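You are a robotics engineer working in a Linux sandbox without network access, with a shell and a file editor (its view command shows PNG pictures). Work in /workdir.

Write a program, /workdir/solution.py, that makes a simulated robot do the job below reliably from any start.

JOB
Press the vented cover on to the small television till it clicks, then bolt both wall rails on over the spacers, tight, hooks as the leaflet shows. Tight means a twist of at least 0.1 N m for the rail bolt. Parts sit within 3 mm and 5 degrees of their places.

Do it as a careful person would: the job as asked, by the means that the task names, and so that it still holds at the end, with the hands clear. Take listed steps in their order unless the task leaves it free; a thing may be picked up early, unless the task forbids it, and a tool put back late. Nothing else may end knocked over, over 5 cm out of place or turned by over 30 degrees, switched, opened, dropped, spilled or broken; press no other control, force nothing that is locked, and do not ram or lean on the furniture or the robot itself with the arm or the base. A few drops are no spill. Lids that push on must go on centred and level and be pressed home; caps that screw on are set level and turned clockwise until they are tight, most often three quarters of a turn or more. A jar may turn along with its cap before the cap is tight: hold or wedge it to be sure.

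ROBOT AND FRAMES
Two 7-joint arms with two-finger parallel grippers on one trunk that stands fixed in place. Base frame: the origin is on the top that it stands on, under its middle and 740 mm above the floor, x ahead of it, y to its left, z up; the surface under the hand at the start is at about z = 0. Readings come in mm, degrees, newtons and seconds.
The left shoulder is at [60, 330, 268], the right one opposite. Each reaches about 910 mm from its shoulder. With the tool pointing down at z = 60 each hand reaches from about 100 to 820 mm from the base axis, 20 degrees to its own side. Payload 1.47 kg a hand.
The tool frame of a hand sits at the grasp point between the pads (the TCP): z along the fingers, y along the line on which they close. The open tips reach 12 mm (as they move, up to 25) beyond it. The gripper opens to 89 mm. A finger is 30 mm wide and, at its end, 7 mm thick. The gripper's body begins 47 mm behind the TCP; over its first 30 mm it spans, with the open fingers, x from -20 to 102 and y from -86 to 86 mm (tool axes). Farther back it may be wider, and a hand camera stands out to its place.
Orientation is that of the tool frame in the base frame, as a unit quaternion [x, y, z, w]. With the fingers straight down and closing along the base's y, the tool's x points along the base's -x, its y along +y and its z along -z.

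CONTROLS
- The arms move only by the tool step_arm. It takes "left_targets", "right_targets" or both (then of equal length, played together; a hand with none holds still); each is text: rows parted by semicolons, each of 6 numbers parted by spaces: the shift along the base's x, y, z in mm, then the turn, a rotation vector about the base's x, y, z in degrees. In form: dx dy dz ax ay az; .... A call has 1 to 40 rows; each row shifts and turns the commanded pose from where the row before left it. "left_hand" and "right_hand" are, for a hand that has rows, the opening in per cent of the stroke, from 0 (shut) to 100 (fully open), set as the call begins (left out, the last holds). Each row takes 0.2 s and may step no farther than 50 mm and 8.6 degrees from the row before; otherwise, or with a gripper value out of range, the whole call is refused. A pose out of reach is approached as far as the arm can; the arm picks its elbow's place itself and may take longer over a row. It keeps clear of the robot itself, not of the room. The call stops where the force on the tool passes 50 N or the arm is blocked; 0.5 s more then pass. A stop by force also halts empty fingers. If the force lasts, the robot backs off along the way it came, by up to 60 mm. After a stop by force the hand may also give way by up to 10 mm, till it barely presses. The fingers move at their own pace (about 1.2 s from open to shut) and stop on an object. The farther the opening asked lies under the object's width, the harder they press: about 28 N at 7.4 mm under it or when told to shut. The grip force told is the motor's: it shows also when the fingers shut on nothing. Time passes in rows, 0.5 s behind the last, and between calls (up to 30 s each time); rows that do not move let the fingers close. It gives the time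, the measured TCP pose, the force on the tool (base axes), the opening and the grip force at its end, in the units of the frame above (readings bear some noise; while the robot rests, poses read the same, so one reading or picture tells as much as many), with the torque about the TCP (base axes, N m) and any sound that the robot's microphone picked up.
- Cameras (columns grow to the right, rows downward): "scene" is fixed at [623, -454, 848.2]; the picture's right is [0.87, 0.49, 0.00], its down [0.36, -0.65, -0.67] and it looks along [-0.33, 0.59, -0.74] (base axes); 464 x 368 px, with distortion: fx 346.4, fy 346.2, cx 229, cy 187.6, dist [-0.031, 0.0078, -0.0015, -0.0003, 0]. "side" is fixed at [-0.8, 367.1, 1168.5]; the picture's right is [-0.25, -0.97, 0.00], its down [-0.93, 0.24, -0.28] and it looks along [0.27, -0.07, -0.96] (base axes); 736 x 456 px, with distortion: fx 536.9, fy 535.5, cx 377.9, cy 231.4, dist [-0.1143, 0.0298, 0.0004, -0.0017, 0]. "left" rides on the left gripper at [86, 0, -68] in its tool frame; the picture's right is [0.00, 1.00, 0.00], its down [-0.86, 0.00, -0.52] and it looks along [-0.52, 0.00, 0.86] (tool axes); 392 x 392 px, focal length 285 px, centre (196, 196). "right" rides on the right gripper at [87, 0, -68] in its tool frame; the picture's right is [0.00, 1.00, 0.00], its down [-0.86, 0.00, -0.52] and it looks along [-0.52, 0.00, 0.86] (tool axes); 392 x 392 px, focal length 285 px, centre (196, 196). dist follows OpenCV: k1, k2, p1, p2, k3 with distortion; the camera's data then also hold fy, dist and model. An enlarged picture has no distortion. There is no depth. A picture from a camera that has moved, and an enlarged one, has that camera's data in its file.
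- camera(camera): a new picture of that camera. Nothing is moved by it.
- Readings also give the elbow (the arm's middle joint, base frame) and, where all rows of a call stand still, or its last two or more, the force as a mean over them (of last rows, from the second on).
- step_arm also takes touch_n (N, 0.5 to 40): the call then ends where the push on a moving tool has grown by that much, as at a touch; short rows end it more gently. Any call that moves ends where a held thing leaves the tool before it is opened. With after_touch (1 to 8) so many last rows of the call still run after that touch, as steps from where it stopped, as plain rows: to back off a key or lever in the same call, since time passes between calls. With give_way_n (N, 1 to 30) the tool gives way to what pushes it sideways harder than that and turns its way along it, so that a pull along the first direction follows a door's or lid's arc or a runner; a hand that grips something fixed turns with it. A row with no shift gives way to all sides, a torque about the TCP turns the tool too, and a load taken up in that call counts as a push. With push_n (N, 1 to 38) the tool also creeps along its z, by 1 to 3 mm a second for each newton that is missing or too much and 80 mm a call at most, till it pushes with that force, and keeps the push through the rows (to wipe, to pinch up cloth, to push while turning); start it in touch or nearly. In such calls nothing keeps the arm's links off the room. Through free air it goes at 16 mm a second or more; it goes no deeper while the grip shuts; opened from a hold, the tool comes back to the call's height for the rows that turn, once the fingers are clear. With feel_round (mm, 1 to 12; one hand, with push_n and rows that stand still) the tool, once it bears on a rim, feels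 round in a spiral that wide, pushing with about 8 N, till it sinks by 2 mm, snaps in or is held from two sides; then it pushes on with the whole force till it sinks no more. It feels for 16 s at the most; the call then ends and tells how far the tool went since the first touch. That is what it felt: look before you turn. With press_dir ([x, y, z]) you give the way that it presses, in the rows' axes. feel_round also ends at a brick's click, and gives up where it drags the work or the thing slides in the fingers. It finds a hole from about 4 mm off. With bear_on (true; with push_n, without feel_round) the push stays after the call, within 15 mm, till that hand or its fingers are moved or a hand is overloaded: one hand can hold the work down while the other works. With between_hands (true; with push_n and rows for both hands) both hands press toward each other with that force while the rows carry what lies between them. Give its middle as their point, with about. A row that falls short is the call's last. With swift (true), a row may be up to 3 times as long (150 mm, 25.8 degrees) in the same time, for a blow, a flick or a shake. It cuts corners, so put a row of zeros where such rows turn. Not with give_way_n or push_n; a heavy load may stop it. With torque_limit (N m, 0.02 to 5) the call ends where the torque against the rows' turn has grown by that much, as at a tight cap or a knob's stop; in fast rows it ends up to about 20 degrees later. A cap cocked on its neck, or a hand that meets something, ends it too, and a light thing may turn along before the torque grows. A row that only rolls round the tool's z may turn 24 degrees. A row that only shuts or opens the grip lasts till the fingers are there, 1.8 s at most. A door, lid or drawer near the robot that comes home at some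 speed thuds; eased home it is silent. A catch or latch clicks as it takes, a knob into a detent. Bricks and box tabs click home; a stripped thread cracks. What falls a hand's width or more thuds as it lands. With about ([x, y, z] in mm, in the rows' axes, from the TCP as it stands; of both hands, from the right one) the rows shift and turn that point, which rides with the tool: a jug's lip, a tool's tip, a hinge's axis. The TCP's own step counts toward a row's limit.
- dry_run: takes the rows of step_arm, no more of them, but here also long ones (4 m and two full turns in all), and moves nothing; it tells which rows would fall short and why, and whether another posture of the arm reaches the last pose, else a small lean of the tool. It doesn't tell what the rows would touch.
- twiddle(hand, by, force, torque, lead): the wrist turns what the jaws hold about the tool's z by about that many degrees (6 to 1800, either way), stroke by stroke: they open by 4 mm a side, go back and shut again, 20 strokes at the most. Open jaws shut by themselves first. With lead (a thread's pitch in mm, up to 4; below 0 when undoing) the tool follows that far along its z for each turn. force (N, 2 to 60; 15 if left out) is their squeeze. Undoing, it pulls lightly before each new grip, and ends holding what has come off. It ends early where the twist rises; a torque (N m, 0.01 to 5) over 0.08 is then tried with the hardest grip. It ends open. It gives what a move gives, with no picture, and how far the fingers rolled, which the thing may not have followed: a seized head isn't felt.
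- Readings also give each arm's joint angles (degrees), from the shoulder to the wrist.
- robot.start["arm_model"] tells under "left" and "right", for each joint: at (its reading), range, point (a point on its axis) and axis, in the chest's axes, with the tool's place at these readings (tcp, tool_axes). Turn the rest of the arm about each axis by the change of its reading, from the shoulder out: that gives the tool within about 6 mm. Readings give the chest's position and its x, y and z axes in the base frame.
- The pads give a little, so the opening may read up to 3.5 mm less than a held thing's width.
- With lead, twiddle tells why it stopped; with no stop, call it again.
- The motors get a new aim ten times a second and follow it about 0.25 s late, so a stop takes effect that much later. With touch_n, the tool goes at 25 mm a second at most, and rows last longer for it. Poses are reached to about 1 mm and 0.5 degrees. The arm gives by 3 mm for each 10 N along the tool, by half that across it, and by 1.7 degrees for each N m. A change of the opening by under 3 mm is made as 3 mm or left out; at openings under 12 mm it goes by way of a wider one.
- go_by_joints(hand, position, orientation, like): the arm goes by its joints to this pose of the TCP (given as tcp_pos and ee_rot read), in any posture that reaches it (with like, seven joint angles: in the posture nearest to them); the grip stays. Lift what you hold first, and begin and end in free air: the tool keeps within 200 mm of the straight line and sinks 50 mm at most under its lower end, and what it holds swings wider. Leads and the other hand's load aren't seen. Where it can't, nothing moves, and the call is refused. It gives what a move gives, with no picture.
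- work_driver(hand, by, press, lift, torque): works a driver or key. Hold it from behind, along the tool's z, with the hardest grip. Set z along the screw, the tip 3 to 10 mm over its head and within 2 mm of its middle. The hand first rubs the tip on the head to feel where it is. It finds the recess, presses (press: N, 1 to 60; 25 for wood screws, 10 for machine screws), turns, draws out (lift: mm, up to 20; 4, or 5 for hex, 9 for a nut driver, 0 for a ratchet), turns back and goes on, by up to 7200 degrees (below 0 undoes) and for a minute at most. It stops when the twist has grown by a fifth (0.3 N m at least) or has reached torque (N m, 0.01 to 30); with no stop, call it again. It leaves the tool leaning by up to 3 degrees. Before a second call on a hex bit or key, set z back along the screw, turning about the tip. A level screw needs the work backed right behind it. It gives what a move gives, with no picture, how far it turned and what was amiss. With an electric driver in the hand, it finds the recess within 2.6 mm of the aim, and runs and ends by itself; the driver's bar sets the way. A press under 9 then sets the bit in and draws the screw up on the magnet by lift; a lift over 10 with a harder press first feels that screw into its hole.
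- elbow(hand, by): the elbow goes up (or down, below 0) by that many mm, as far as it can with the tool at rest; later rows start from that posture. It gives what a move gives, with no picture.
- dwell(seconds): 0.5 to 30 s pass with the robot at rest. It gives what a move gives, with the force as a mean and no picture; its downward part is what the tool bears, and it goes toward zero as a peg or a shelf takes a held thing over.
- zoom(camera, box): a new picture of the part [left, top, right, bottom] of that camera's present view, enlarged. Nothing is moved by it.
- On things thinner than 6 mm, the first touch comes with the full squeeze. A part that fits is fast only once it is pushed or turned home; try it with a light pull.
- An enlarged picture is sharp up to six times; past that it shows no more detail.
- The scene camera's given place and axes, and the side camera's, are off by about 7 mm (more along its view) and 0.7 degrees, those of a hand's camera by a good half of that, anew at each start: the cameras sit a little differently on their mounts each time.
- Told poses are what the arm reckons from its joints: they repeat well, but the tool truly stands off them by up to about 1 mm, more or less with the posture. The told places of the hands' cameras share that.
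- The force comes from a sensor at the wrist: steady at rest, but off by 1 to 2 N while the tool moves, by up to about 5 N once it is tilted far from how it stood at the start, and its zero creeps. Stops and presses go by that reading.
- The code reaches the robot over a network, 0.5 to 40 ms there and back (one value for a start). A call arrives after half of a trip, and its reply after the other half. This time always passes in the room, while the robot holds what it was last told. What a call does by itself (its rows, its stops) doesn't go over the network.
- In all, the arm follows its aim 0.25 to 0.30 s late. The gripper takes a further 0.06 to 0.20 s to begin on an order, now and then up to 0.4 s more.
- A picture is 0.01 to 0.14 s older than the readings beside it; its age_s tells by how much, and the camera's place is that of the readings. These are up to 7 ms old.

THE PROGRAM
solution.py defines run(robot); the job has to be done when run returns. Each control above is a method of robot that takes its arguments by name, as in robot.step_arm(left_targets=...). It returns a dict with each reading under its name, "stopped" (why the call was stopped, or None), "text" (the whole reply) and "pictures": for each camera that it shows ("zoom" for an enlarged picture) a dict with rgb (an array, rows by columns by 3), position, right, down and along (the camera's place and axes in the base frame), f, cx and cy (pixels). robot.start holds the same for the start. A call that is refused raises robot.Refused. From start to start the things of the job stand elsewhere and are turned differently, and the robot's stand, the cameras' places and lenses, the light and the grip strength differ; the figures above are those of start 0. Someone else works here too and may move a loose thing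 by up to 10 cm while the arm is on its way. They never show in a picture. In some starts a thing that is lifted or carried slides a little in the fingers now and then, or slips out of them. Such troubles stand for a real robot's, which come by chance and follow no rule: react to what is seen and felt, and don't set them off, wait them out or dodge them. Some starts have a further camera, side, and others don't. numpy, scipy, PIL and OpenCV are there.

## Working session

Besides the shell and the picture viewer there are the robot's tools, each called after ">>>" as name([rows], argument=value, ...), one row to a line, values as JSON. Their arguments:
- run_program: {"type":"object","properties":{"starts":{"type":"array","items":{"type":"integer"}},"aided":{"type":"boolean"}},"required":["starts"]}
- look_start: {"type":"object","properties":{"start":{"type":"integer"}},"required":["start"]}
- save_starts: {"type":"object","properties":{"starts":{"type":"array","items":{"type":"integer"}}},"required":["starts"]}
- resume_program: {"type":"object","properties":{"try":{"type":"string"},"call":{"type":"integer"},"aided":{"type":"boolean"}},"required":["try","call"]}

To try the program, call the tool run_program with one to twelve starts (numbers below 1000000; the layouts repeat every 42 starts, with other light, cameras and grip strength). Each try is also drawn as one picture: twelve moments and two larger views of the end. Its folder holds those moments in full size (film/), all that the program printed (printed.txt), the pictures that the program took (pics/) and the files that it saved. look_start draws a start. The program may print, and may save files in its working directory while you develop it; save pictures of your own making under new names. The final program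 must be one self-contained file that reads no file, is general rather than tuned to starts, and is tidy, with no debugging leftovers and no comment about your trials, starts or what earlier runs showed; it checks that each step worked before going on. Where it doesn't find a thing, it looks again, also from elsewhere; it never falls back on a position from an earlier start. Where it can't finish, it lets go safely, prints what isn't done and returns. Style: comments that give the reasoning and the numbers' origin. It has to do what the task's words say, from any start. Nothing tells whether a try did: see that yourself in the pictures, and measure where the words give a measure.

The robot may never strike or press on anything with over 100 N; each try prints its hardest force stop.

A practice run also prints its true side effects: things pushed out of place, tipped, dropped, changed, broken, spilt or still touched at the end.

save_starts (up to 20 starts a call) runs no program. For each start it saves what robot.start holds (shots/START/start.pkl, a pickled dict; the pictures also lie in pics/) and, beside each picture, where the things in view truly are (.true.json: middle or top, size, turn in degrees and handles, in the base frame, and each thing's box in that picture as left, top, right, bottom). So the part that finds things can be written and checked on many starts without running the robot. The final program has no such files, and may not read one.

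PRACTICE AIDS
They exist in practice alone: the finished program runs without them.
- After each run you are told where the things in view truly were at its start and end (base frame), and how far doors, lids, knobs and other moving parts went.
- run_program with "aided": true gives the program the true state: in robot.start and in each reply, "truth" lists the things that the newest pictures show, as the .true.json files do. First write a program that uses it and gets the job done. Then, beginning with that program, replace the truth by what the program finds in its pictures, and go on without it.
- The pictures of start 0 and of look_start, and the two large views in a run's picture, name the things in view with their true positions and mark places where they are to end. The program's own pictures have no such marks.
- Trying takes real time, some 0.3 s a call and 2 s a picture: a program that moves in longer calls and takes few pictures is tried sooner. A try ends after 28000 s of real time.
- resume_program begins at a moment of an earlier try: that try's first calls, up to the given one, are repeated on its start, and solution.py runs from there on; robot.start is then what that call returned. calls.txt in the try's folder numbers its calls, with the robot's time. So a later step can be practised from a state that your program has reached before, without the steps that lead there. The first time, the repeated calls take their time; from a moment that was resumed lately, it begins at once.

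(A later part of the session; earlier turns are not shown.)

>>> run_program(starts=[320,321,322,323,324,325,326,327,328,329,330,331], aided=false)

```text
start 320: the program ran to its end; ended at 566 s after 415 calls; force stops 0; side effects: none; picture: runs/045_start320/film.png
truly, at the start (base frame, mm): rail spacer middle [433.0, 377.0, 7.0], turned -143.0 degrees; rail spacer middle [448.0, 279.0, 7.0], turned 154.0 degrees; rail spacer middle [474.0, 483.0, 7.0], turned 35.0 degrees; short wall rail middle [295.0, -286.0, 13.0], turned -84.0 degrees; short wall rail middle [451.0, -467.0, 13.0], turned 28.0 degrees; vented cover middle [294.0, 391.0, 19.0], turned -93.0 degrees; rail bolt middle [228.0, -454.0, 13.0], turned -39.0 degrees; rail bolt middle [319.0, -508.0, 13.0], turned -76.0 degrees; rail bolt middle [181.0, -409.0, 13.0], turned -167.0 degrees; rail bolt middle [287.0, -370.0, 13.0], turned -131.0 degrees; electric cross screwdriver middle [604.0, -311.0, 159.0], turned -67.0 degrees; way bar (green end pushed in: it drives in; red: o middle [600.0, -313.0, 108.0], slid to 5.0 (shut -5.0, open 5.0); electric cross screwdriver shaft middle [605.0, -311.0, 55.0], turned to 0.0 degrees (shut 0.0, open 360.0); tool block middle [605.0, -311.0, 35.0], turned -67.0 degrees; small television middle [357.0, 10.0, 33.0], turned -90.0 degrees; leaflet middle [623.0, 17.0, 133.0], turned -90.0 degrees
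truly, at the end (base frame, mm): rail spacer middle [401.0, -40.0, 62.0], turned 172.0 degrees; rail spacer middle [301.0, 60.0, 62.0], turned 123.0 degrees; rail spacer middle [300.0, -40.0, 62.0], turned -39.0 degrees; short wall rail middle [351.0, 60.0, 82.0], turned -90.0 degrees; short wall rail middle [350.0, -39.0, 82.0], turned -90.0 degrees; vented cover middle [350.0, 10.0, 56.0], turned -90.0 degrees; rail bolt middle [400.0, -40.0, 62.0], turned -86.0 degrees; rail bolt middle [300.0, -40.0, 62.0], turned -92.0 degrees; rail bolt middle [400.0, 60.0, 62.0], turned -62.0 degrees; rail bolt middle [300.0, 60.0, 62.0], turned 168.0 degrees; coin middle [170.0, 792.0, 209.0], turned -90.0 degrees
truly, parts that move: way bar (green end pushed in: it drives in; red: o slides from -5 (shut) to 5 (open) mm: 5 at the start, 5 to 5 on the way, 5 at the end; electric cross screwdriver shaft turns from 0 (shut) to 360 (open) degrees: 0 at the start, -7719.6 to 0 on the way, -7719.6 at the end
Done: the cover is on and both rails are bolted tight.

start 321: the program ran to its end; ended at 647 s after 468 calls; force stops 0; side effects: none; picture: runs/045_start321/film.png
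truly, at the start (base frame, mm): rail spacer middle [364.0, 415.0, 7.0], turned 23.0 degrees; rail spacer middle [311.0, 419.0, 7.0], turned 47.0 degrees; rail spacer middle [176.0, 304.0, 7.0], turned 9.0 degrees; rail spacer middle [465.0, 462.0, 7.0], turned -85.0 degrees; short wall rail middle [151.0, -209.0, 13.0], turned -103.0 degrees; short wall rail middle [296.0, -405.0, 13.0], turned 118.0 degrees; vented cover middle [239.0, 542.0, 19.0], turned -175.0 degrees; rail bolt middle [313.0, -243.0, 13.0], turned -108.0 degrees; rail bolt middle [484.0, -232.0, 13.0], turned -104.0 degrees; rail bolt middle [281.0, -183.0, 13.0], turned 127.0 degrees; rail bolt middle [520.0, -160.0, 13.0], turned 46.0 degrees; coin middle [170.0, 892.0, 209.0], turned -90.0 degrees; coin middle [120.0, 902.0, 209.0], turned -90.0 degrees; electric cross screwdriver middle [550.0, -249.0, 159.0], turned -92.0 degrees; way bar (green end pushed in: it drives in; red: o middle [545.0, -249.0, 108.0], slid to 5.0 (shut -5.0, open 5.0); leaflet middle [631.0, 110.0, 133.0], turned -90.0 degrees
truly, at the end (base frame, mm): rail spacer middle [400.0, 60.0, 62.0], turned -8.0 degrees; rail spacer middle [300.0, 161.0, 62.0], turned 22.0 degrees; rail spacer middle [400.0, 160.0, 62.0], turned 55.0 degrees; rail spacer middle [299.0, 61.0, 62.0], turned -145.0 degrees; short wall rail middle [350.0, 60.0, 82.0], turned -91.0 degrees; short wall rail middle [350.0, 160.0, 82.0], turned -90.0 degrees; vented cover middle [350.0, 111.0, 56.0], turned -90.0 degrees; rail bolt middle [300.0, 161.0, 62.0], turned -152.0 degrees; rail bolt middle [300.0, 61.0, 62.0], turned -165.0 degrees; rail bolt middle [400.0, 161.0, 62.0], turned 60.0 degrees; rail bolt middle [400.0, 61.0, 62.0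], turned 38.0 degrees; coin middle [170.0, 892.0, 209.0], turned -90.0 degrees; coin middle [120.0, 902.0, 209.0], turned -90.0 degrees
truly, parts that move: way bar (green end pushed in: it drives in; red: o slides from -5 (shut) to 5 (open) mm: 5 at the start, 5 to 5 on the way, 5 at the end; electric cross screwdriver shaft turns from 0 (shut) to 360 (open) degrees: 0 at the start, -8479.9 to 0 on the way, -8479.9 at the end
Done: the cover is on and both rails are bolted tight.

start 322: the program ran to its end; ended at 550 s after 399 calls; force stops 0; side effects: none; picture: runs/045_start322/film.png
truly, at the start (base frame, mm): rail spacer middle [607.0, 555.0, 7.0], turned -40.0 degrees; rail spacer middle [490.0, 463.0, 7.0], turned 10.0 degrees; rail spacer middle [97.0, 205.0, 7.0], turned 134.0 degrees; rail spacer middle [402.0, 378.0, 7.0], turned 74.0 degrees; short wall rail middle [96.0, -19.0, 13.0], turned -178.0 degrees; short wall rail middle [255.0, -260.0, 13.0], turned 92.0 degrees; vented cover middle [207.0, 498.0, 19.0], turned 37.0 degrees; rail bolt middle [445.0, -206.0, 13.0], turned 99.0 degrees; rail bolt middle [361.0, -216.0, 13.0], turned -62.0 degrees; rail bolt middle [278.0, -169.0, 13.0], turned 75.0 degrees; rail bolt middle [410.0, -198.0, 13.0], turned -97.0 degrees; electric cross screwdriver middle [556.0, -246.0, 159.0], turned -89.0 degrees; leaflet middle [631.0, 110.0, 133.0], turned -90.0 degrees; way bar (green end pushed in: it drives in; red: o middle [551.0, -246.0, 108.0], slid to 5.0 (shut -5.0, open 5.0); small television middle [357.0, 110.0, 33.0], turned -90.0 degrees; electric cross screwdriver shaft middle [557.0, -246.0, 55.0], turned to 0.0 degrees (shut 0.0, open 360.0)
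truly, at the end (base frame, mm): rail spacer middle [300.0, 60.0, 62.0], turned -128.0 degrees; rail spacer middle [400.0, 61.0, 62.0], turned -65.0 degrees; rail spacer middle [301.0, 160.0, 62.0], turned -15.0 degrees; short wall rail middle [351.0, 60.0, 82.0], turned -90.0 degrees; short wall rail middle [352.0, 159.0, 82.0], turned -90.0 degrees; vented cover middle [350.0, 110.0, 56.0], turned -90.0 degrees; coin middle [170.0, 892.0, 209.0], turned -90.0 degrees; coin middle [120.0, 902.0, 209.0], turned -90.0 degrees
truly, parts that move: way bar (green end pushed in: it drives in; red: o slides from -5 (shut) to 5 (open) mm: 5 at the start, 5 to 5 on the way, 5 at the end; electric cross screwdriver shaft turns from 0 (shut) to 360 (open) degrees: 0 at the start, -7664.4 to 0 on the way, -7664.4 at the end
Done: the cover is on and both rails are bolted tight.

start 323: the program ran to its end; ended at 565 s after 411 calls; force stops 0; side effects: none; picture: runs/045_start323/film.png
truly, at the start (base frame, mm): rail spacer middle [295.0, 497.0, 7.0], turned 128.0 degrees; rail spacer middle [479.0, 673.0, 7.0], turned 31.0 degrees; rail spacer middle [249.0, 439.0, 7.0], turned -10.0 degrees; rail spacer middle [265.0, 543.0, 7.0], turned -80.0 degrees; short wall rail middle [180.0, -118.0, 13.0], turned -99.0 degrees; short wall rail middle [262.0, -192.0, 13.0], turned 91.0 degrees; vented cover middle [106.0, 528.0, 19.0], turned -175.0 degrees; rail bolt middle [401.0, -204.0, 13.0], turned -26.0 degrees; rail bolt middle [75.0, -227.0, 13.0], turned 44.0 degrees; rail bolt middle [402.0, -261.0, 13.0], turned 49.0 degrees; leaflet middle [581.0, 160.0, 133.0], turned -90.0 degrees; coin middle [120.0, 942.0, 209.0], turned -90.0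 degrees; coin middle [70.0, 952.0, 209.0], turned -90.0 degrees; electric cross screwdriver middle [494.0, -151.0, 159.0], turned -91.0 degrees; way bar (green end pushed in: it drives in; red: o middle [489.0, -151.0, 108.0], slid to 5.0 (shut -5.0, open 5.0); small television middle [307.0, 160.0, 33.0], turned -90.0 degrees
truly, at the end (base frame, mm): rail spacer middle [251.0, 210.0, 62.0], turned 68.0 degrees; rail spacer middle [251.0, 110.0, 62.0], turned -44.0 degrees; rail spacer middle [351.0, 210.0, 62.0], turned -10.0 degrees; rail spacer middle [351.0, 110.0, 62.0], turned -155.0 degrees; short wall rail middle [300.0, 210.0, 82.0], turned -90.0 degrees; short wall rail middle [300.0, 110.0, 82.0], turned -90.0 degrees; vented cover middle [301.0, 160.0, 56.0], turned -90.0 degrees; coin middle [120.0, 942.0, 209.0], turned -90.0 degrees
truly, parts that move: way bar (green end pushed in: it drives in; red: o slides from -5 (shut) to 5 (open) mm: 5 at the start, 5 to 5 on the way, 5 at the end; electric cross screwdriver shaft turns from 0 (shut) to 360 (open) degrees: 0 at the start, -7673.9 to 0 on the way, -7673.9 at the end
Done: the cover is on and both rails are bolted tight.

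start 324: the program ran to its end; ended at 562 s after 410 calls; force stops 0; side effects: none; picture: runs/045_start324/film.png
truly, at the start (base frame, mm): rail spacer middle [419.0, 634.0, 7.0], turned 128.0 degrees; rail spacer middle [406.0, 731.0, 7.0], turned -121.0 degrees; rail spacer middle [415.0, 488.0, 7.0], turned 27.0 degrees; rail spacer middle [435.0, 541.0, 7.0], turned -87.0 degrees; short wall rail middle [296.0, -86.0, 13.0], turned -89.0 degrees; short wall rail middle [126.0, -153.0, 13.0], turned -160.0 degrees; vented cover middle [216.0, 637.0, 19.0], turned 99.0 degrees; rail bolt middle [268.0, -299.0, 13.0], turned 116.0 degrees; rail bolt middle [422.0, -67.0, 13.0], turned -10.0 degrees; rail bolt middle [342.0, -150.0, 13.0], turned -11.0 degrees; electric cross screwdriver middle [477.0, -190.0, 159.0], turned -57.0 degrees; way bar (green end pushed in: it drives in; red: o middle [473.0, -192.0, 108.0], slid to 5.0 (shut -5.0, open 5.0); small television middle [357.0, 210.0, 33.0], turned -90.0 degrees; job card middle [-20.0, 1032.0, 208.0], turned 0.0 degrees; leaflet middle [631.0, 210.0, 133.0], turned -90.0 degrees; tool block middle [478.0, -189.0, 35.0], turned -57.0 degrees
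truly, at the end (base frame, mm): rail spacer middle [401.0, 160.0, 62.0], turned 113.0 degrees; rail spacer middle [300.0, 160.0, 62.0], turned 149.0 degrees; rail spacer middle [301.0, 260.0, 62.0], turned -19.0 degrees; rail spacer middle [401.0, 260.0, 62.0], turned -101.0 degrees; short wall rail middle [351.0, 260.0, 82.0], turned -90.0 degrees; short wall rail middle [350.0, 160.0, 82.0], turned -90.0 degrees; vented cover middle [350.0, 210.0, 56.0], turned -90.0 degrees; rail bolt middle [300.0, 160.0, 62.0], turned 26.0 degrees; rail bolt middle [400.0, 160.0, 62.0], turned -7.0 degrees
truly, parts that move: way bar (green end pushed in: it drives in; red: o slides from -5 (shut) to 5 (open) mm: 5 at the start, 5 to 5 on the way, 5 at the end; electric cross screwdriver shaft turns from 0 (shut) to 360 (open) degrees: 0 at the start, -7703 to 0 on the way, -7703 at the end
Done: the cover is on and both rails are bolted tight.

start 325: the program ran to its end; ended at 594 s after 438 calls; force stops 0; side effects: none; picture: runs/045_start325/film.png
truly, at the start (base frame, mm): rail spacer middle [419.0, 725.0, 7.0], turned -71.0 degrees; rail spacer middle [350.0, 602.0, 7.0], turned 47.0 degrees; rail spacer middle [360.0, 562.0, 7.0], turned 38.0 degrees; rail spacer middle [371.0, 518.0, 7.0], turned -63.0 degrees; short wall rail middle [364.0, -92.0, 13.0], turned -88.0 degrees; short wall rail middle [429.0, -309.0, 13.0], turned 65.0 degrees; vented cover middle [175.0, 580.0, 19.0], turned -4.0 degrees; rail bolt middle [177.0, 16.0, 13.0], turned -158.0 degrees; rail bolt middle [178.0, -149.0, 13.0], turned -66.0 degrees; rail bolt middle [157.0, -57.0, 13.0], turned -62.0 degrees; rail bolt middle [394.0, -143.0, 13.0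], turned -116.0 degrees; coin middle [170.0, 992.0, 209.0], turned -90.0 degrees; job card middle [-20.0, 1032.0, 208.0], turned 0.0 degrees; electric cross screwdriver middle [606.0, -121.0, 159.0], turned -102.0 degrees; way bar (green end pushed in: it drives in; red: o middle [602.0, -120.0, 108.0], slid to 5.0 (shut -5.0, open 5.0); small television middle [357.0, 210.0, 33.0], turned -90.0 degrees
truly, at the end (base frame, mm): rail spacer middle [300.0, 159.0, 62.0], turned -131.0 degrees; rail spacer middle [401.0, 159.0, 62.0], turned -72.0 degrees; rail spacer middle [300.0, 260.0, 62.0], turned 38.0 degrees; rail spacer middle [400.0, 259.0, 62.0], turned -79.0 degrees; short wall rail middle [350.0, 260.0, 82.0], turned -91.0 degrees; short wall rail middle [350.0, 159.0, 82.0], turned -90.0 degrees; vented cover middle [350.0, 209.0, 56.0], turned -90.0 degrees; rail bolt middle [300.0, 159.0, 62.0], turned -178.0 degrees
truly, parts that move: way bar (green end pushed in: it drives in; red: o slides from -5 (shut) to 5 (open) mm: 5 at the start, 5 to 5 on the way, 5 at the end; electric cross screwdriver shaft turns from 0 (shut) to 360 (open) degrees: 0 at the start, -7737.6 to 0 on the way, -7737.6 at the end
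Done: the cover is on and both rails are bolted tight.

start 326: the program ran to its end; ended at 584 s after 418 calls; force stops 0; side effects: none; picture: runs/045_start326/film.png
truly, at the start (base frame, mm): rail spacer middle [367.0, 527.0, 7.0], turned -120.0 degrees; rail spacer middle [284.0, 522.0, 7.0], turned -53.0 degrees; rail spacer middle [139.0, 236.0, 7.0], turned 13.0 degrees; rail spacer middle [418.0, 346.0, 7.0], turned -170.0 degrees; short wall rail middle [333.0, -267.0, 13.0], turned -89.0 degrees; short wall rail middle [299.0, -352.0, 13.0], turned 89.0 degrees; vented cover middle [300.0, 361.0, 19.0], turned -87.0 degrees; rail bolt middle [295.0, -476.0, 13.0], turned -111.0 degrees; rail bolt middle [325.0, -471.0, 13.0], turned 167.0 degrees; rail bolt middle [171.0, -474.0, 13.0], turned -152.0 degrees; electric cross screwdriver middle [508.0, -355.0, 159.0], turned -73.0 degrees; way bar (green end pushed in: it drives in; red: o middle [503.0, -357.0, 108.0], slid to 5.0 (shut -5.0, open 5.0); electric cross screwdriver shaft middle [508.0, -355.0, 55.0], turned to 0.0 degrees (shut 0.0, open 360.0); small television middle [357.0, 10.0, 33.0], turned -90.0 degrees; leaflet middle [625.0, 22.0, 133.0], turned -90.0 degrees; tool block middle [509.0, -355.0, 35.0], turned -73.0 degrees
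truly, at the end (base frame, mm): rail spacer middle [300.0, 59.0, 62.0], turned 151.0 degrees; rail spacer middle [400.0, 59.0, 62.0], turned -45.0 degrees; rail spacer middle [400.0, -40.0, 62.0], turned 28.0 degrees; rail spacer middle [300.0, -41.0, 62.0], turned -170.0 degrees; short wall rail middle [351.0, 58.0, 82.0], turned -90.0 degrees; short wall rail middle [351.0, -41.0, 82.0], turned -90.0 degrees; vented cover middle [350.0, 9.0, 56.0], turned -90.0 degrees
truly, parts that move: way bar (green end pushed in: it drives in; red: o slides from -5 (shut) to 5 (open) mm: 5 at the start, 5 to 5 on the way, 5 at the end; electric cross screwdriver shaft turns from 0 (shut) to 360 (open) degrees: 0 at the start, -7713.9 to 0 on the way, -7713.9 at the end
Done: the cover is on and both rails are bolted tight.

start 327: the program ran to its end; ended at 602 s after 423 calls; force stops 0; side effects: none; picture: runs/045_start327/film.png
truly, at the start (base frame, mm): rail spacer middle [447.0, 201.0, 7.0], turned -123.0 degrees; rail spacer middle [415.0, 109.0, 7.0], turned -19.0 degrees; rail spacer middle [401.0, 267.0, 7.0], turned 109.0 degrees; rail spacer middle [173.0, -30.0, 7.0], turned -81.0 degrees; short wall rail middle [311.0, -480.0, 13.0], turned 101.0 degrees; short wall rail middle [336.0, -562.0, 13.0], turned 89.0 degrees; vented cover middle [225.0, 164.0, 19.0], turned 31.0 degrees; rail bolt middle [518.0, -659.0, 13.0], turned -32.0 degrees; rail bolt middle [394.0, -671.0, 13.0], turned -57.0 degrees; rail bolt middle [179.0, -445.0, 13.0], turned -21.0 degrees; rail bolt middle [161.0, -611.0, 13.0], turned -76.0 degrees; leaflet middle [628.0, -218.0, 133.0], turned -91.0 degrees; small television middle [357.0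, -190.0, 33.0], turned -90.0 degrees; cross screwdriver middle [525.0, 206.0, 15.0], turned -83.0 degrees
truly, at the end (base frame, mm): rail spacer middle [300.0, -240.0, 62.0], turned -167.0 degrees; rail spacer middle [401.0, -240.0, 62.0], turned -20.0 degrees; rail spacer middle [300.0, -140.0, 62.0], turned 64.0 degrees; rail spacer middle [401.0, -140.0, 62.0], turned -81.0 degrees; short wall rail middle [352.0, -141.0, 82.0], turned -90.0 degrees; short wall rail middle [352.0, -240.0, 82.0], turned -90.0 degrees; vented cover middle [350.0, -190.0, 56.0], turned -90.0 degrees; rail bolt middle [300.0, -240.0, 62.0], turned 57.0 degrees; rail bolt middle [400.0, -240.0, 62.0], turned 122.0 degrees
truly, parts that move: way bar (green end pushed in: it drives in; red: o slides from -5 (shut) to 5 (open) mm: 5 at the start, 5 to 5 on the way, 5 at the end; electric cross screwdriver shaft turns from 0 (shut) to 360 (open) degrees: 0 at the start, -8354.2 to 0 on the way, -8354.2 at the end
Done: the cover is on and both rails are bolted tight.

start 328: the program ran to its end; ended at 326 s after 286 calls; force stops 0; side effects: none; picture: runs/045_start328/film.png
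truly, at the start (base frame, mm): rail spacer middle [391.0, 642.0, 7.0], turned 163.0 degrees; rail spacer middle [560.0, 369.0, 7.0], turned -94.0 degrees; rail spacer middle [443.0, 478.0, 7.0], turned 47.0 degrees; rail spacer middle [165.0, 240.0, 7.0], turned -138.0 degrees; short wall rail middle [296.0, -180.0, 13.0], turned -91.0 degrees; short wall rail middle [396.0, -417.0, 13.0], turned 89.0 degrees; vented cover middle [213.0, 469.0, 19.0], turned -163.0 degrees; rail bolt middle [115.0, -233.0, 13.0], turned -72.0 degrees; rail bolt middle [228.0, -359.0, 13.0], turned -162.0 degrees; rail bolt middle [152.0, -200.0, 13.0], turned 11.0 degrees; rail bolt middle [163.0, -239.0, 13.0], turned -54.0 degrees; electric cross screwdriver middle [549.0, -208.0, 159.0], turned -101.0 degrees; way bar (green end pushed in: it drives in; red: o middle [544.0, -207.0, 108.0], slid to 5.0 (shut -5.0, open 5.0); leaflet middle [631.0, 110.0, 133.0], turned -90.0 degrees; small television middle [357.0, 110.0, 33.0], turned -90.0 degrees; cross screwdriver middle [499.0, 491.0, 15.0], turned -84.0 degrees
truly, at the end (base frame, mm): rail spacer middle [401.0, 159.0, 62.0], turned 106.0 degrees; rail spacer middle [301.0, 60.0, 62.0], turned -122.0 degrees; rail spacer middle [401.0, 59.0, 62.0], turned -13.0 degrees; rail spacer middle [300.0, 161.0, 62.0], turned -138.0 degrees; short wall rail middle [349.0, 159.0, 82.0], turned -90.0 degrees; short wall rail middle [396.0, -417.0, 13.0], turned 89.0 degrees; vented cover middle [350.0, 110.0, 56.0], turned -90.0 degrees; rail bolt middle [115.0, -233.0, 13.0], turned -72.0 degrees; rail bolt middle [228.0, -359.0, 13.0], turned -162.0 degrees; rail bolt middle [152.0, -200.0, 13.0], turned 11.0 degrees; rail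 bolt middle [163.0, -239.0, 13.0], turned -54.0 degrees; coin middle [170.0, 892.0, 209.0], turned -90.0 degrees; coin middle [120.0, 902.0, 209.0], turned -90.0 degrees
truly, parts that move: way bar (green end pushed in: it drives in; red: o slides from -5 (shut) to 5 (open) mm: 5 at the start, 5 to 5 on the way, 5 at the end; electric cross screwdriver shaft turns from 0 (shut) to 360 (open) degrees: 0 at the start, 0 to 0 on the way, 0 at the end
Stopped, as no hand can take a rail. Not done: lay the left rail, lay the right rail, put in bolt 1, put in bolt 2, put in bolt 3, put in bolt 4, tighten bolt 1, tighten bolt 2, tighten bolt 3, tighten bolt 4, put the driver back

start 329: the program ran to its end; ended at 564 s after 419 calls; force stops 0; side effects: none; picture: runs/045_start329/film.png
truly, at the start (base frame, mm): rail spacer middle [456.0, 676.0, 7.0], turned 13.0 degrees; rail spacer middle [475.0, 765.0, 7.0], turned 67.0 degrees; rail spacer middle [420.0, 488.0, 7.0], turned -97.0 degrees; rail spacer middle [465.0, 499.0, 7.0], turned -7.0 degrees; short wall rail middle [184.0, -167.0, 13.0], turned -69.0 degrees; short wall rail middle [140.0, 110.0, 13.0], turned -168.0 degrees; vented cover middle [286.0, 599.0, 19.0], turned -156.0 degrees; rail bolt middle [372.0, -131.0, 13.0], turned 43.0 degrees; electric cross screwdriver middle [463.0, -132.0, 159.0], turned -99.0 degrees; way bar (green end pushed in: it drives in; red: o middle [459.0, -131.0, 108.0], slid to 5.0 (shut -5.0, open 5.0); small television middle [357.0, 210.0, 33.0], turned -90.0 degrees; electric cross screwdriver shaft middle [464.0, -132.0, 55.0], turned to 0.0 degrees (shut 0.0, open 360.0); tool block middle [464.0, -132.0, 35.0], turned -99.0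 degrees; leaflet middle [631.0, 210.0, 133.0], turned -90.0 degrees; job card middle [-20.0, 1032.0, 208.0], turned 0.0 degrees; cross screwdriver middle [533.0, 587.0, 15.0], turned -105.0 degrees
truly, at the end (base frame, mm): rail spacer middle [400.0, 159.0, 62.0], turned -17.0 degrees; rail spacer middle [300.0, 159.0, 62.0], turned -8.0 degrees; rail spacer middle [400.0, 260.0, 62.0], turned -171.0 degrees; rail spacer middle [300.0, 259.0, 62.0], turned -38.0 degrees; short wall rail middle [350.0, 159.0, 82.0], turned -90.0 degrees; short wall rail middle [351.0, 260.0, 82.0], turned -90.0 degrees; vented cover middle [350.0, 210.0, 56.0], turned -90.0 degrees
truly, parts that move: way bar (green end pushed in: it drives in; red: o slides from -5 (shut) to 5 (open) mm: 5 at the start, 5 to 5 on the way, 5 at the end; electric cross screwdriver shaft turns from 0 (shut) to 360 (open) degrees: 0 at the start, -7781.2 to 0 on the way, -7781.2 at the end
Done: the cover is on and both rails are bolted tight.

start 330: the program ran to its end; ended at 572 s after 445 calls; force stops 0; side effects: none; picture: runs/045_start330/film.png
truly, at the start (base frame, mm): rail spacer middle [466.0, 368.0, 7.0], turned 48.0 degrees; rail spacer middle [154.0, 51.0, 7.0], turned -139.0 degrees; rail spacer middle [451.0, 320.0, 7.0], turned -122.0 degrees; rail spacer middle [437.0, 197.0, 7.0], turned 100.0 degrees; short wall rail middle [315.0, -488.0, 13.0], turned -88.0 degrees; short wall rail middle [269.0, -554.0, 13.0], turned 90.0 degrees; vented cover middle [270.0, 226.0, 19.0], turned -50.0 degrees; rail bolt middle [82.0, -593.0, 13.0], turned -150.0 degrees; rail bolt middle [226.0, -648.0, 13.0], turned -71.0 degrees; rail bolt middle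 [155.0, -432.0, 13.0], turned -170.0 degrees; rail bolt middle [422.0, -535.0, 13.0], turned -179.0 degrees; cross screwdriver middle [549.0, 146.0, 15.0], turned -63.0 degrees; leaflet middle [631.0, -190.0, 133.0], turned -90.0 degrees; small television middle [357.0, -190.0, 33.0], turned -90.0 degrees
truly, at the end (base frame, mm): rail spacer middle [301.0, -241.0, 62.0], turned 70.0 degrees; short wall rail middle [350.0, -241.0, 82.0], turned -90.0 degrees; short wall rail middle [350.0, -141.0, 82.0], turned -90.0 degrees; vented cover middle [350.0, -190.0, 56.0], turned -90.0 degrees; rail bolt middle [300.0, -140.0, 62.0], turned -52.0 degrees; rail bolt middle [400.0, -241.0, 62.0], turned -161.0 degrees
truly, parts that move: way bar (green end pushed in: it drives in; red: o slides from -5 (shut) to 5 (open) mm: 5 at the start, 5 to 5 on the way, 5 at the end; electric cross screwdriver shaft turns from 0 (shut) to 360 (open) degrees: 0 at the start, -7678.6 to 0 on the way, -7678.6 at the end
Done: the cover is on and both rails are bolted tight.

start 331: the program ran to its end; ended at 573 s after 406 calls; force stops 0; side effects: none; picture: runs/045_start331/film.png
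truly, at the start (base frame, mm): rail spacer middle [382.0, 603.0, 7.0], turned 119.0 degrees; rail spacer middle [124.0, 408.0, 7.0], turned 28.0 degrees; rail spacer middle [365.0, 526.0, 7.0], turned 167.0 degrees; rail spacer middle [480.0, 468.0, 7.0], turned -171.0 degrees; short wall rail middle [328.0, -78.0, 13.0], turned -84.0 degrees; short wall rail middle [324.0, -145.0, 13.0], turned 89.0 degrees; vented cover middle [182.0, 577.0, 19.0], turned -160.0 degrees; rail bolt middle [176.0, -153.0, 13.0], turned 21.0 degrees; rail bolt middle [166.0, -260.0, 13.0], turned 155.0 degrees; rail bolt middle [429.0, -308.0, 13.0], turned 95.0 degrees; rail bolt middle [429.0, -257.0, 13.0], turned -126.0 degrees; electric cross screwdriver middle [496.0, -159.0, 159.0], turned -97.0 degrees; way bar (green end pushed in: it drives in; red: o middle [491.0, -158.0, 108.0], slid to 5.0 (shut -5.0, open 5.0); electric cross screwdriver shaft middle [497.0, -159.0, 55.0], turned to 0.0 degrees (shut 0.0, open 360.0); leaflet middle [631.0, 210.0, 133.0], turned -90.0 degrees; tool block middle [497.0, -159.0, 35.0], turned -97.0 degrees
truly, at the end (base frame, mm): rail spacer middle [301.0, 159.0, 62.0], turned 30.0 degrees; rail spacer middle [300.0, 260.0, 62.0], turned 106.0 degrees; rail spacer middle [401.0, 160.0, 62.0], turned -170.0 degrees; short wall rail middle [351.0, 259.0, 82.0], turned -90.0 degrees; short wall rail middle [352.0, 159.0, 82.0], turned -89.0 degrees; vented cover middle [350.0, 210.0, 56.0], turned -90.0 degrees; rail bolt middle [300.0, 260.0, 62.0], turned 49.0 degrees; rail bolt middle [400.0, 160.0, 62.0], turned -110.0 degrees
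truly, parts that move: way bar (green end pushed in: it drives in; red: o slides from -5 (shut) to 5 (open) mm: 5 at the start, 5 to 5 on the way, 5 at the end; electric cross screwdriver shaft turns from 0 (shut) to 360 (open) degrees: 0 at the start, -7711.3 to 0 on the way, -7711.3 at the end
Done: the cover is on and both rails are bolted tight.
```

View /workdir/runs/045_start328/film.png

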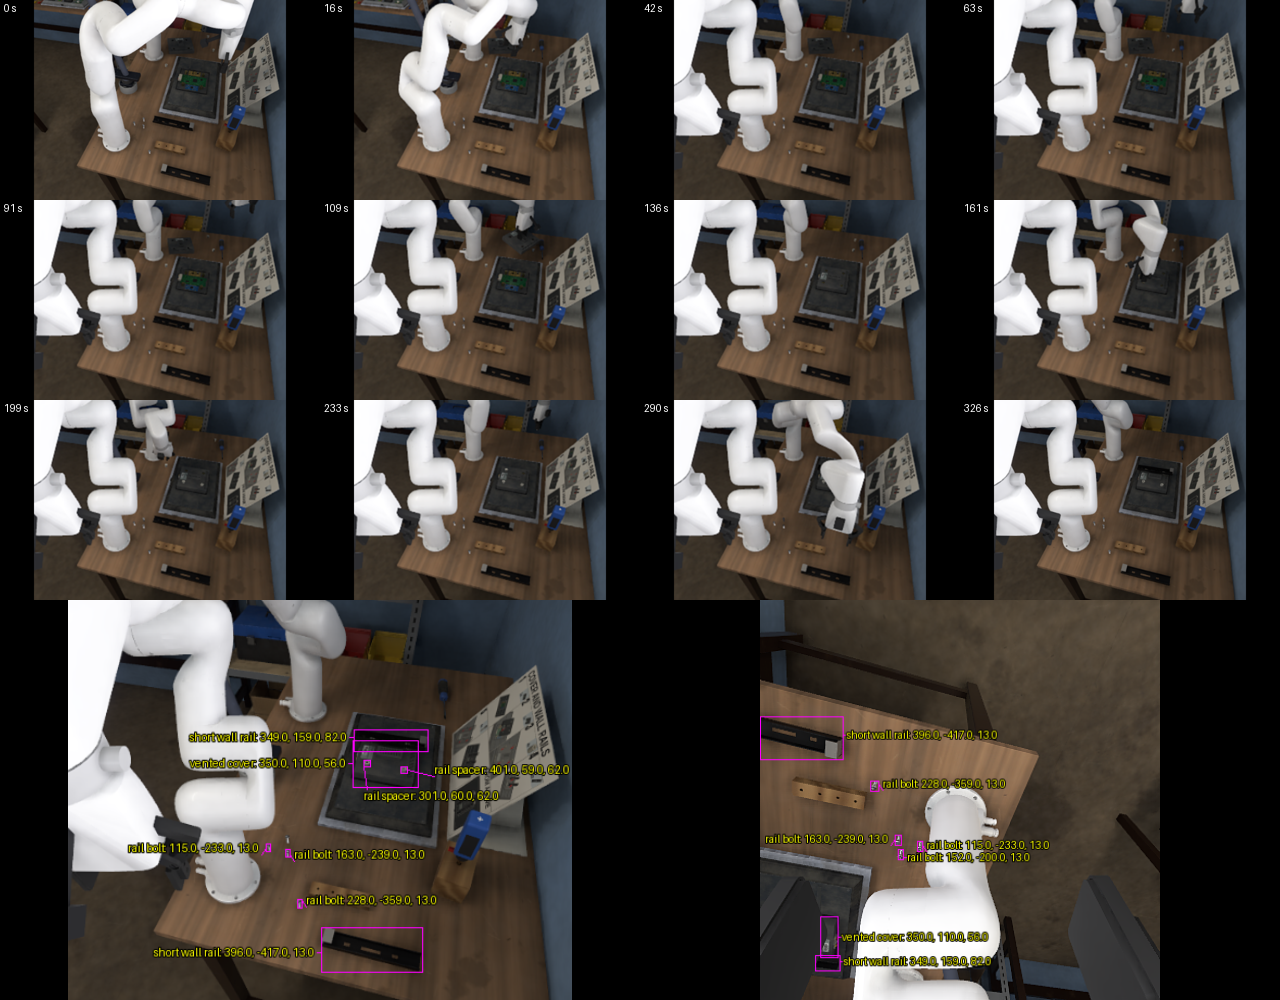

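```bash
cd /workdir && cat runs/045_start328/printed.txt; tail -60 runs/045_start328/calls.txt | cut -c1-170; wc -l src/*
```

```text
Stopped, as no hand can take a rail. Not done: lay the left rail, lay the right rail, put in bolt 1, put in bolt 2, put in bolt 3, put in bolt 4, tighten bolt 1, tighten bolt 2, tighten bolt 3, tighten bolt 4, put the driver back
227 258.4 s zoom
228 260.4 s go_by_joints
229 260.4 s zoom
230 261.5 s step_arm
231 261.5 s zoom
232 262.7 s step_arm
233 263.9 s step_arm
234 264.8 s step_arm
235 266.4 s step_arm
236 267.6 s step_arm
237 269.3 s step_arm
238 269.3 s zoom
239 269.3 s zoom
240 270.5 s step_arm
241 272.0 s step_arm
242 273.6 s step_arm
243 274.9 s step_arm
244 276.7 s step_arm
245 277.8 s step_arm
246 281.4 s go_by_joints
247 283.1 s go_by_joints
248 284.7 s step_arm
249 284.7 s zoom
250 284.7 s zoom
251 284.7 s zoom
252 284.7 s zoom
253 289.9 s go_by_joints
254 289.9 s zoom
255 290.0 s zoom
256 290.0 s zoom
257 290.0 s zoom
258 295.2 s go_by_joints
259 295.2 s zoom
260 295.2 s zoom
261 295.2 s zoom
262 295.2 s zoom
263 300.4 s go_by_joints
264 300.4 s zoom
265 300.4 s zoom
266 300.4 s zoom
267 300.4 s zoom
268 305.5 s go_by_joints
269 305.5 s zoom
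270 305.5 s zoom
271 305.5 s zoom
272 305.5 s zoom
273 310.6 s go_by_joints
274 310.6 s zoom
275 310.6 s zoom
276 310.6 s zoom
277 310.7 s zoom
278 315.8 s go_by_joints
279 315.8 s zoom
280 315.8 s zoom
281 315.8 s zoom
282 315.8 s zoom
283 320.3 s go_by_joints
284 322.1 s go_by_joints
285 324.5 s go_by_joints
286 326.1 s go_by_joints
    48 src/dev.py
    37 src/p0_head.py
   227 src/p1_geom.py
   384 src/p2_arm.py
   274 src/p3_vis.py
   332 src/p4_bench.py
   227 src/p5_scout.py
   431 src/p6_handle.py
   299 src/p7_job.py
    45 src/x_collect.py
    19 src/x_drop.py
    29 src/x_dry.py
    26 src/x_fall.py
    19 src/x_late.py
    12 src/x_twist.py
     5 src/x_wall.py
  2414 total
```

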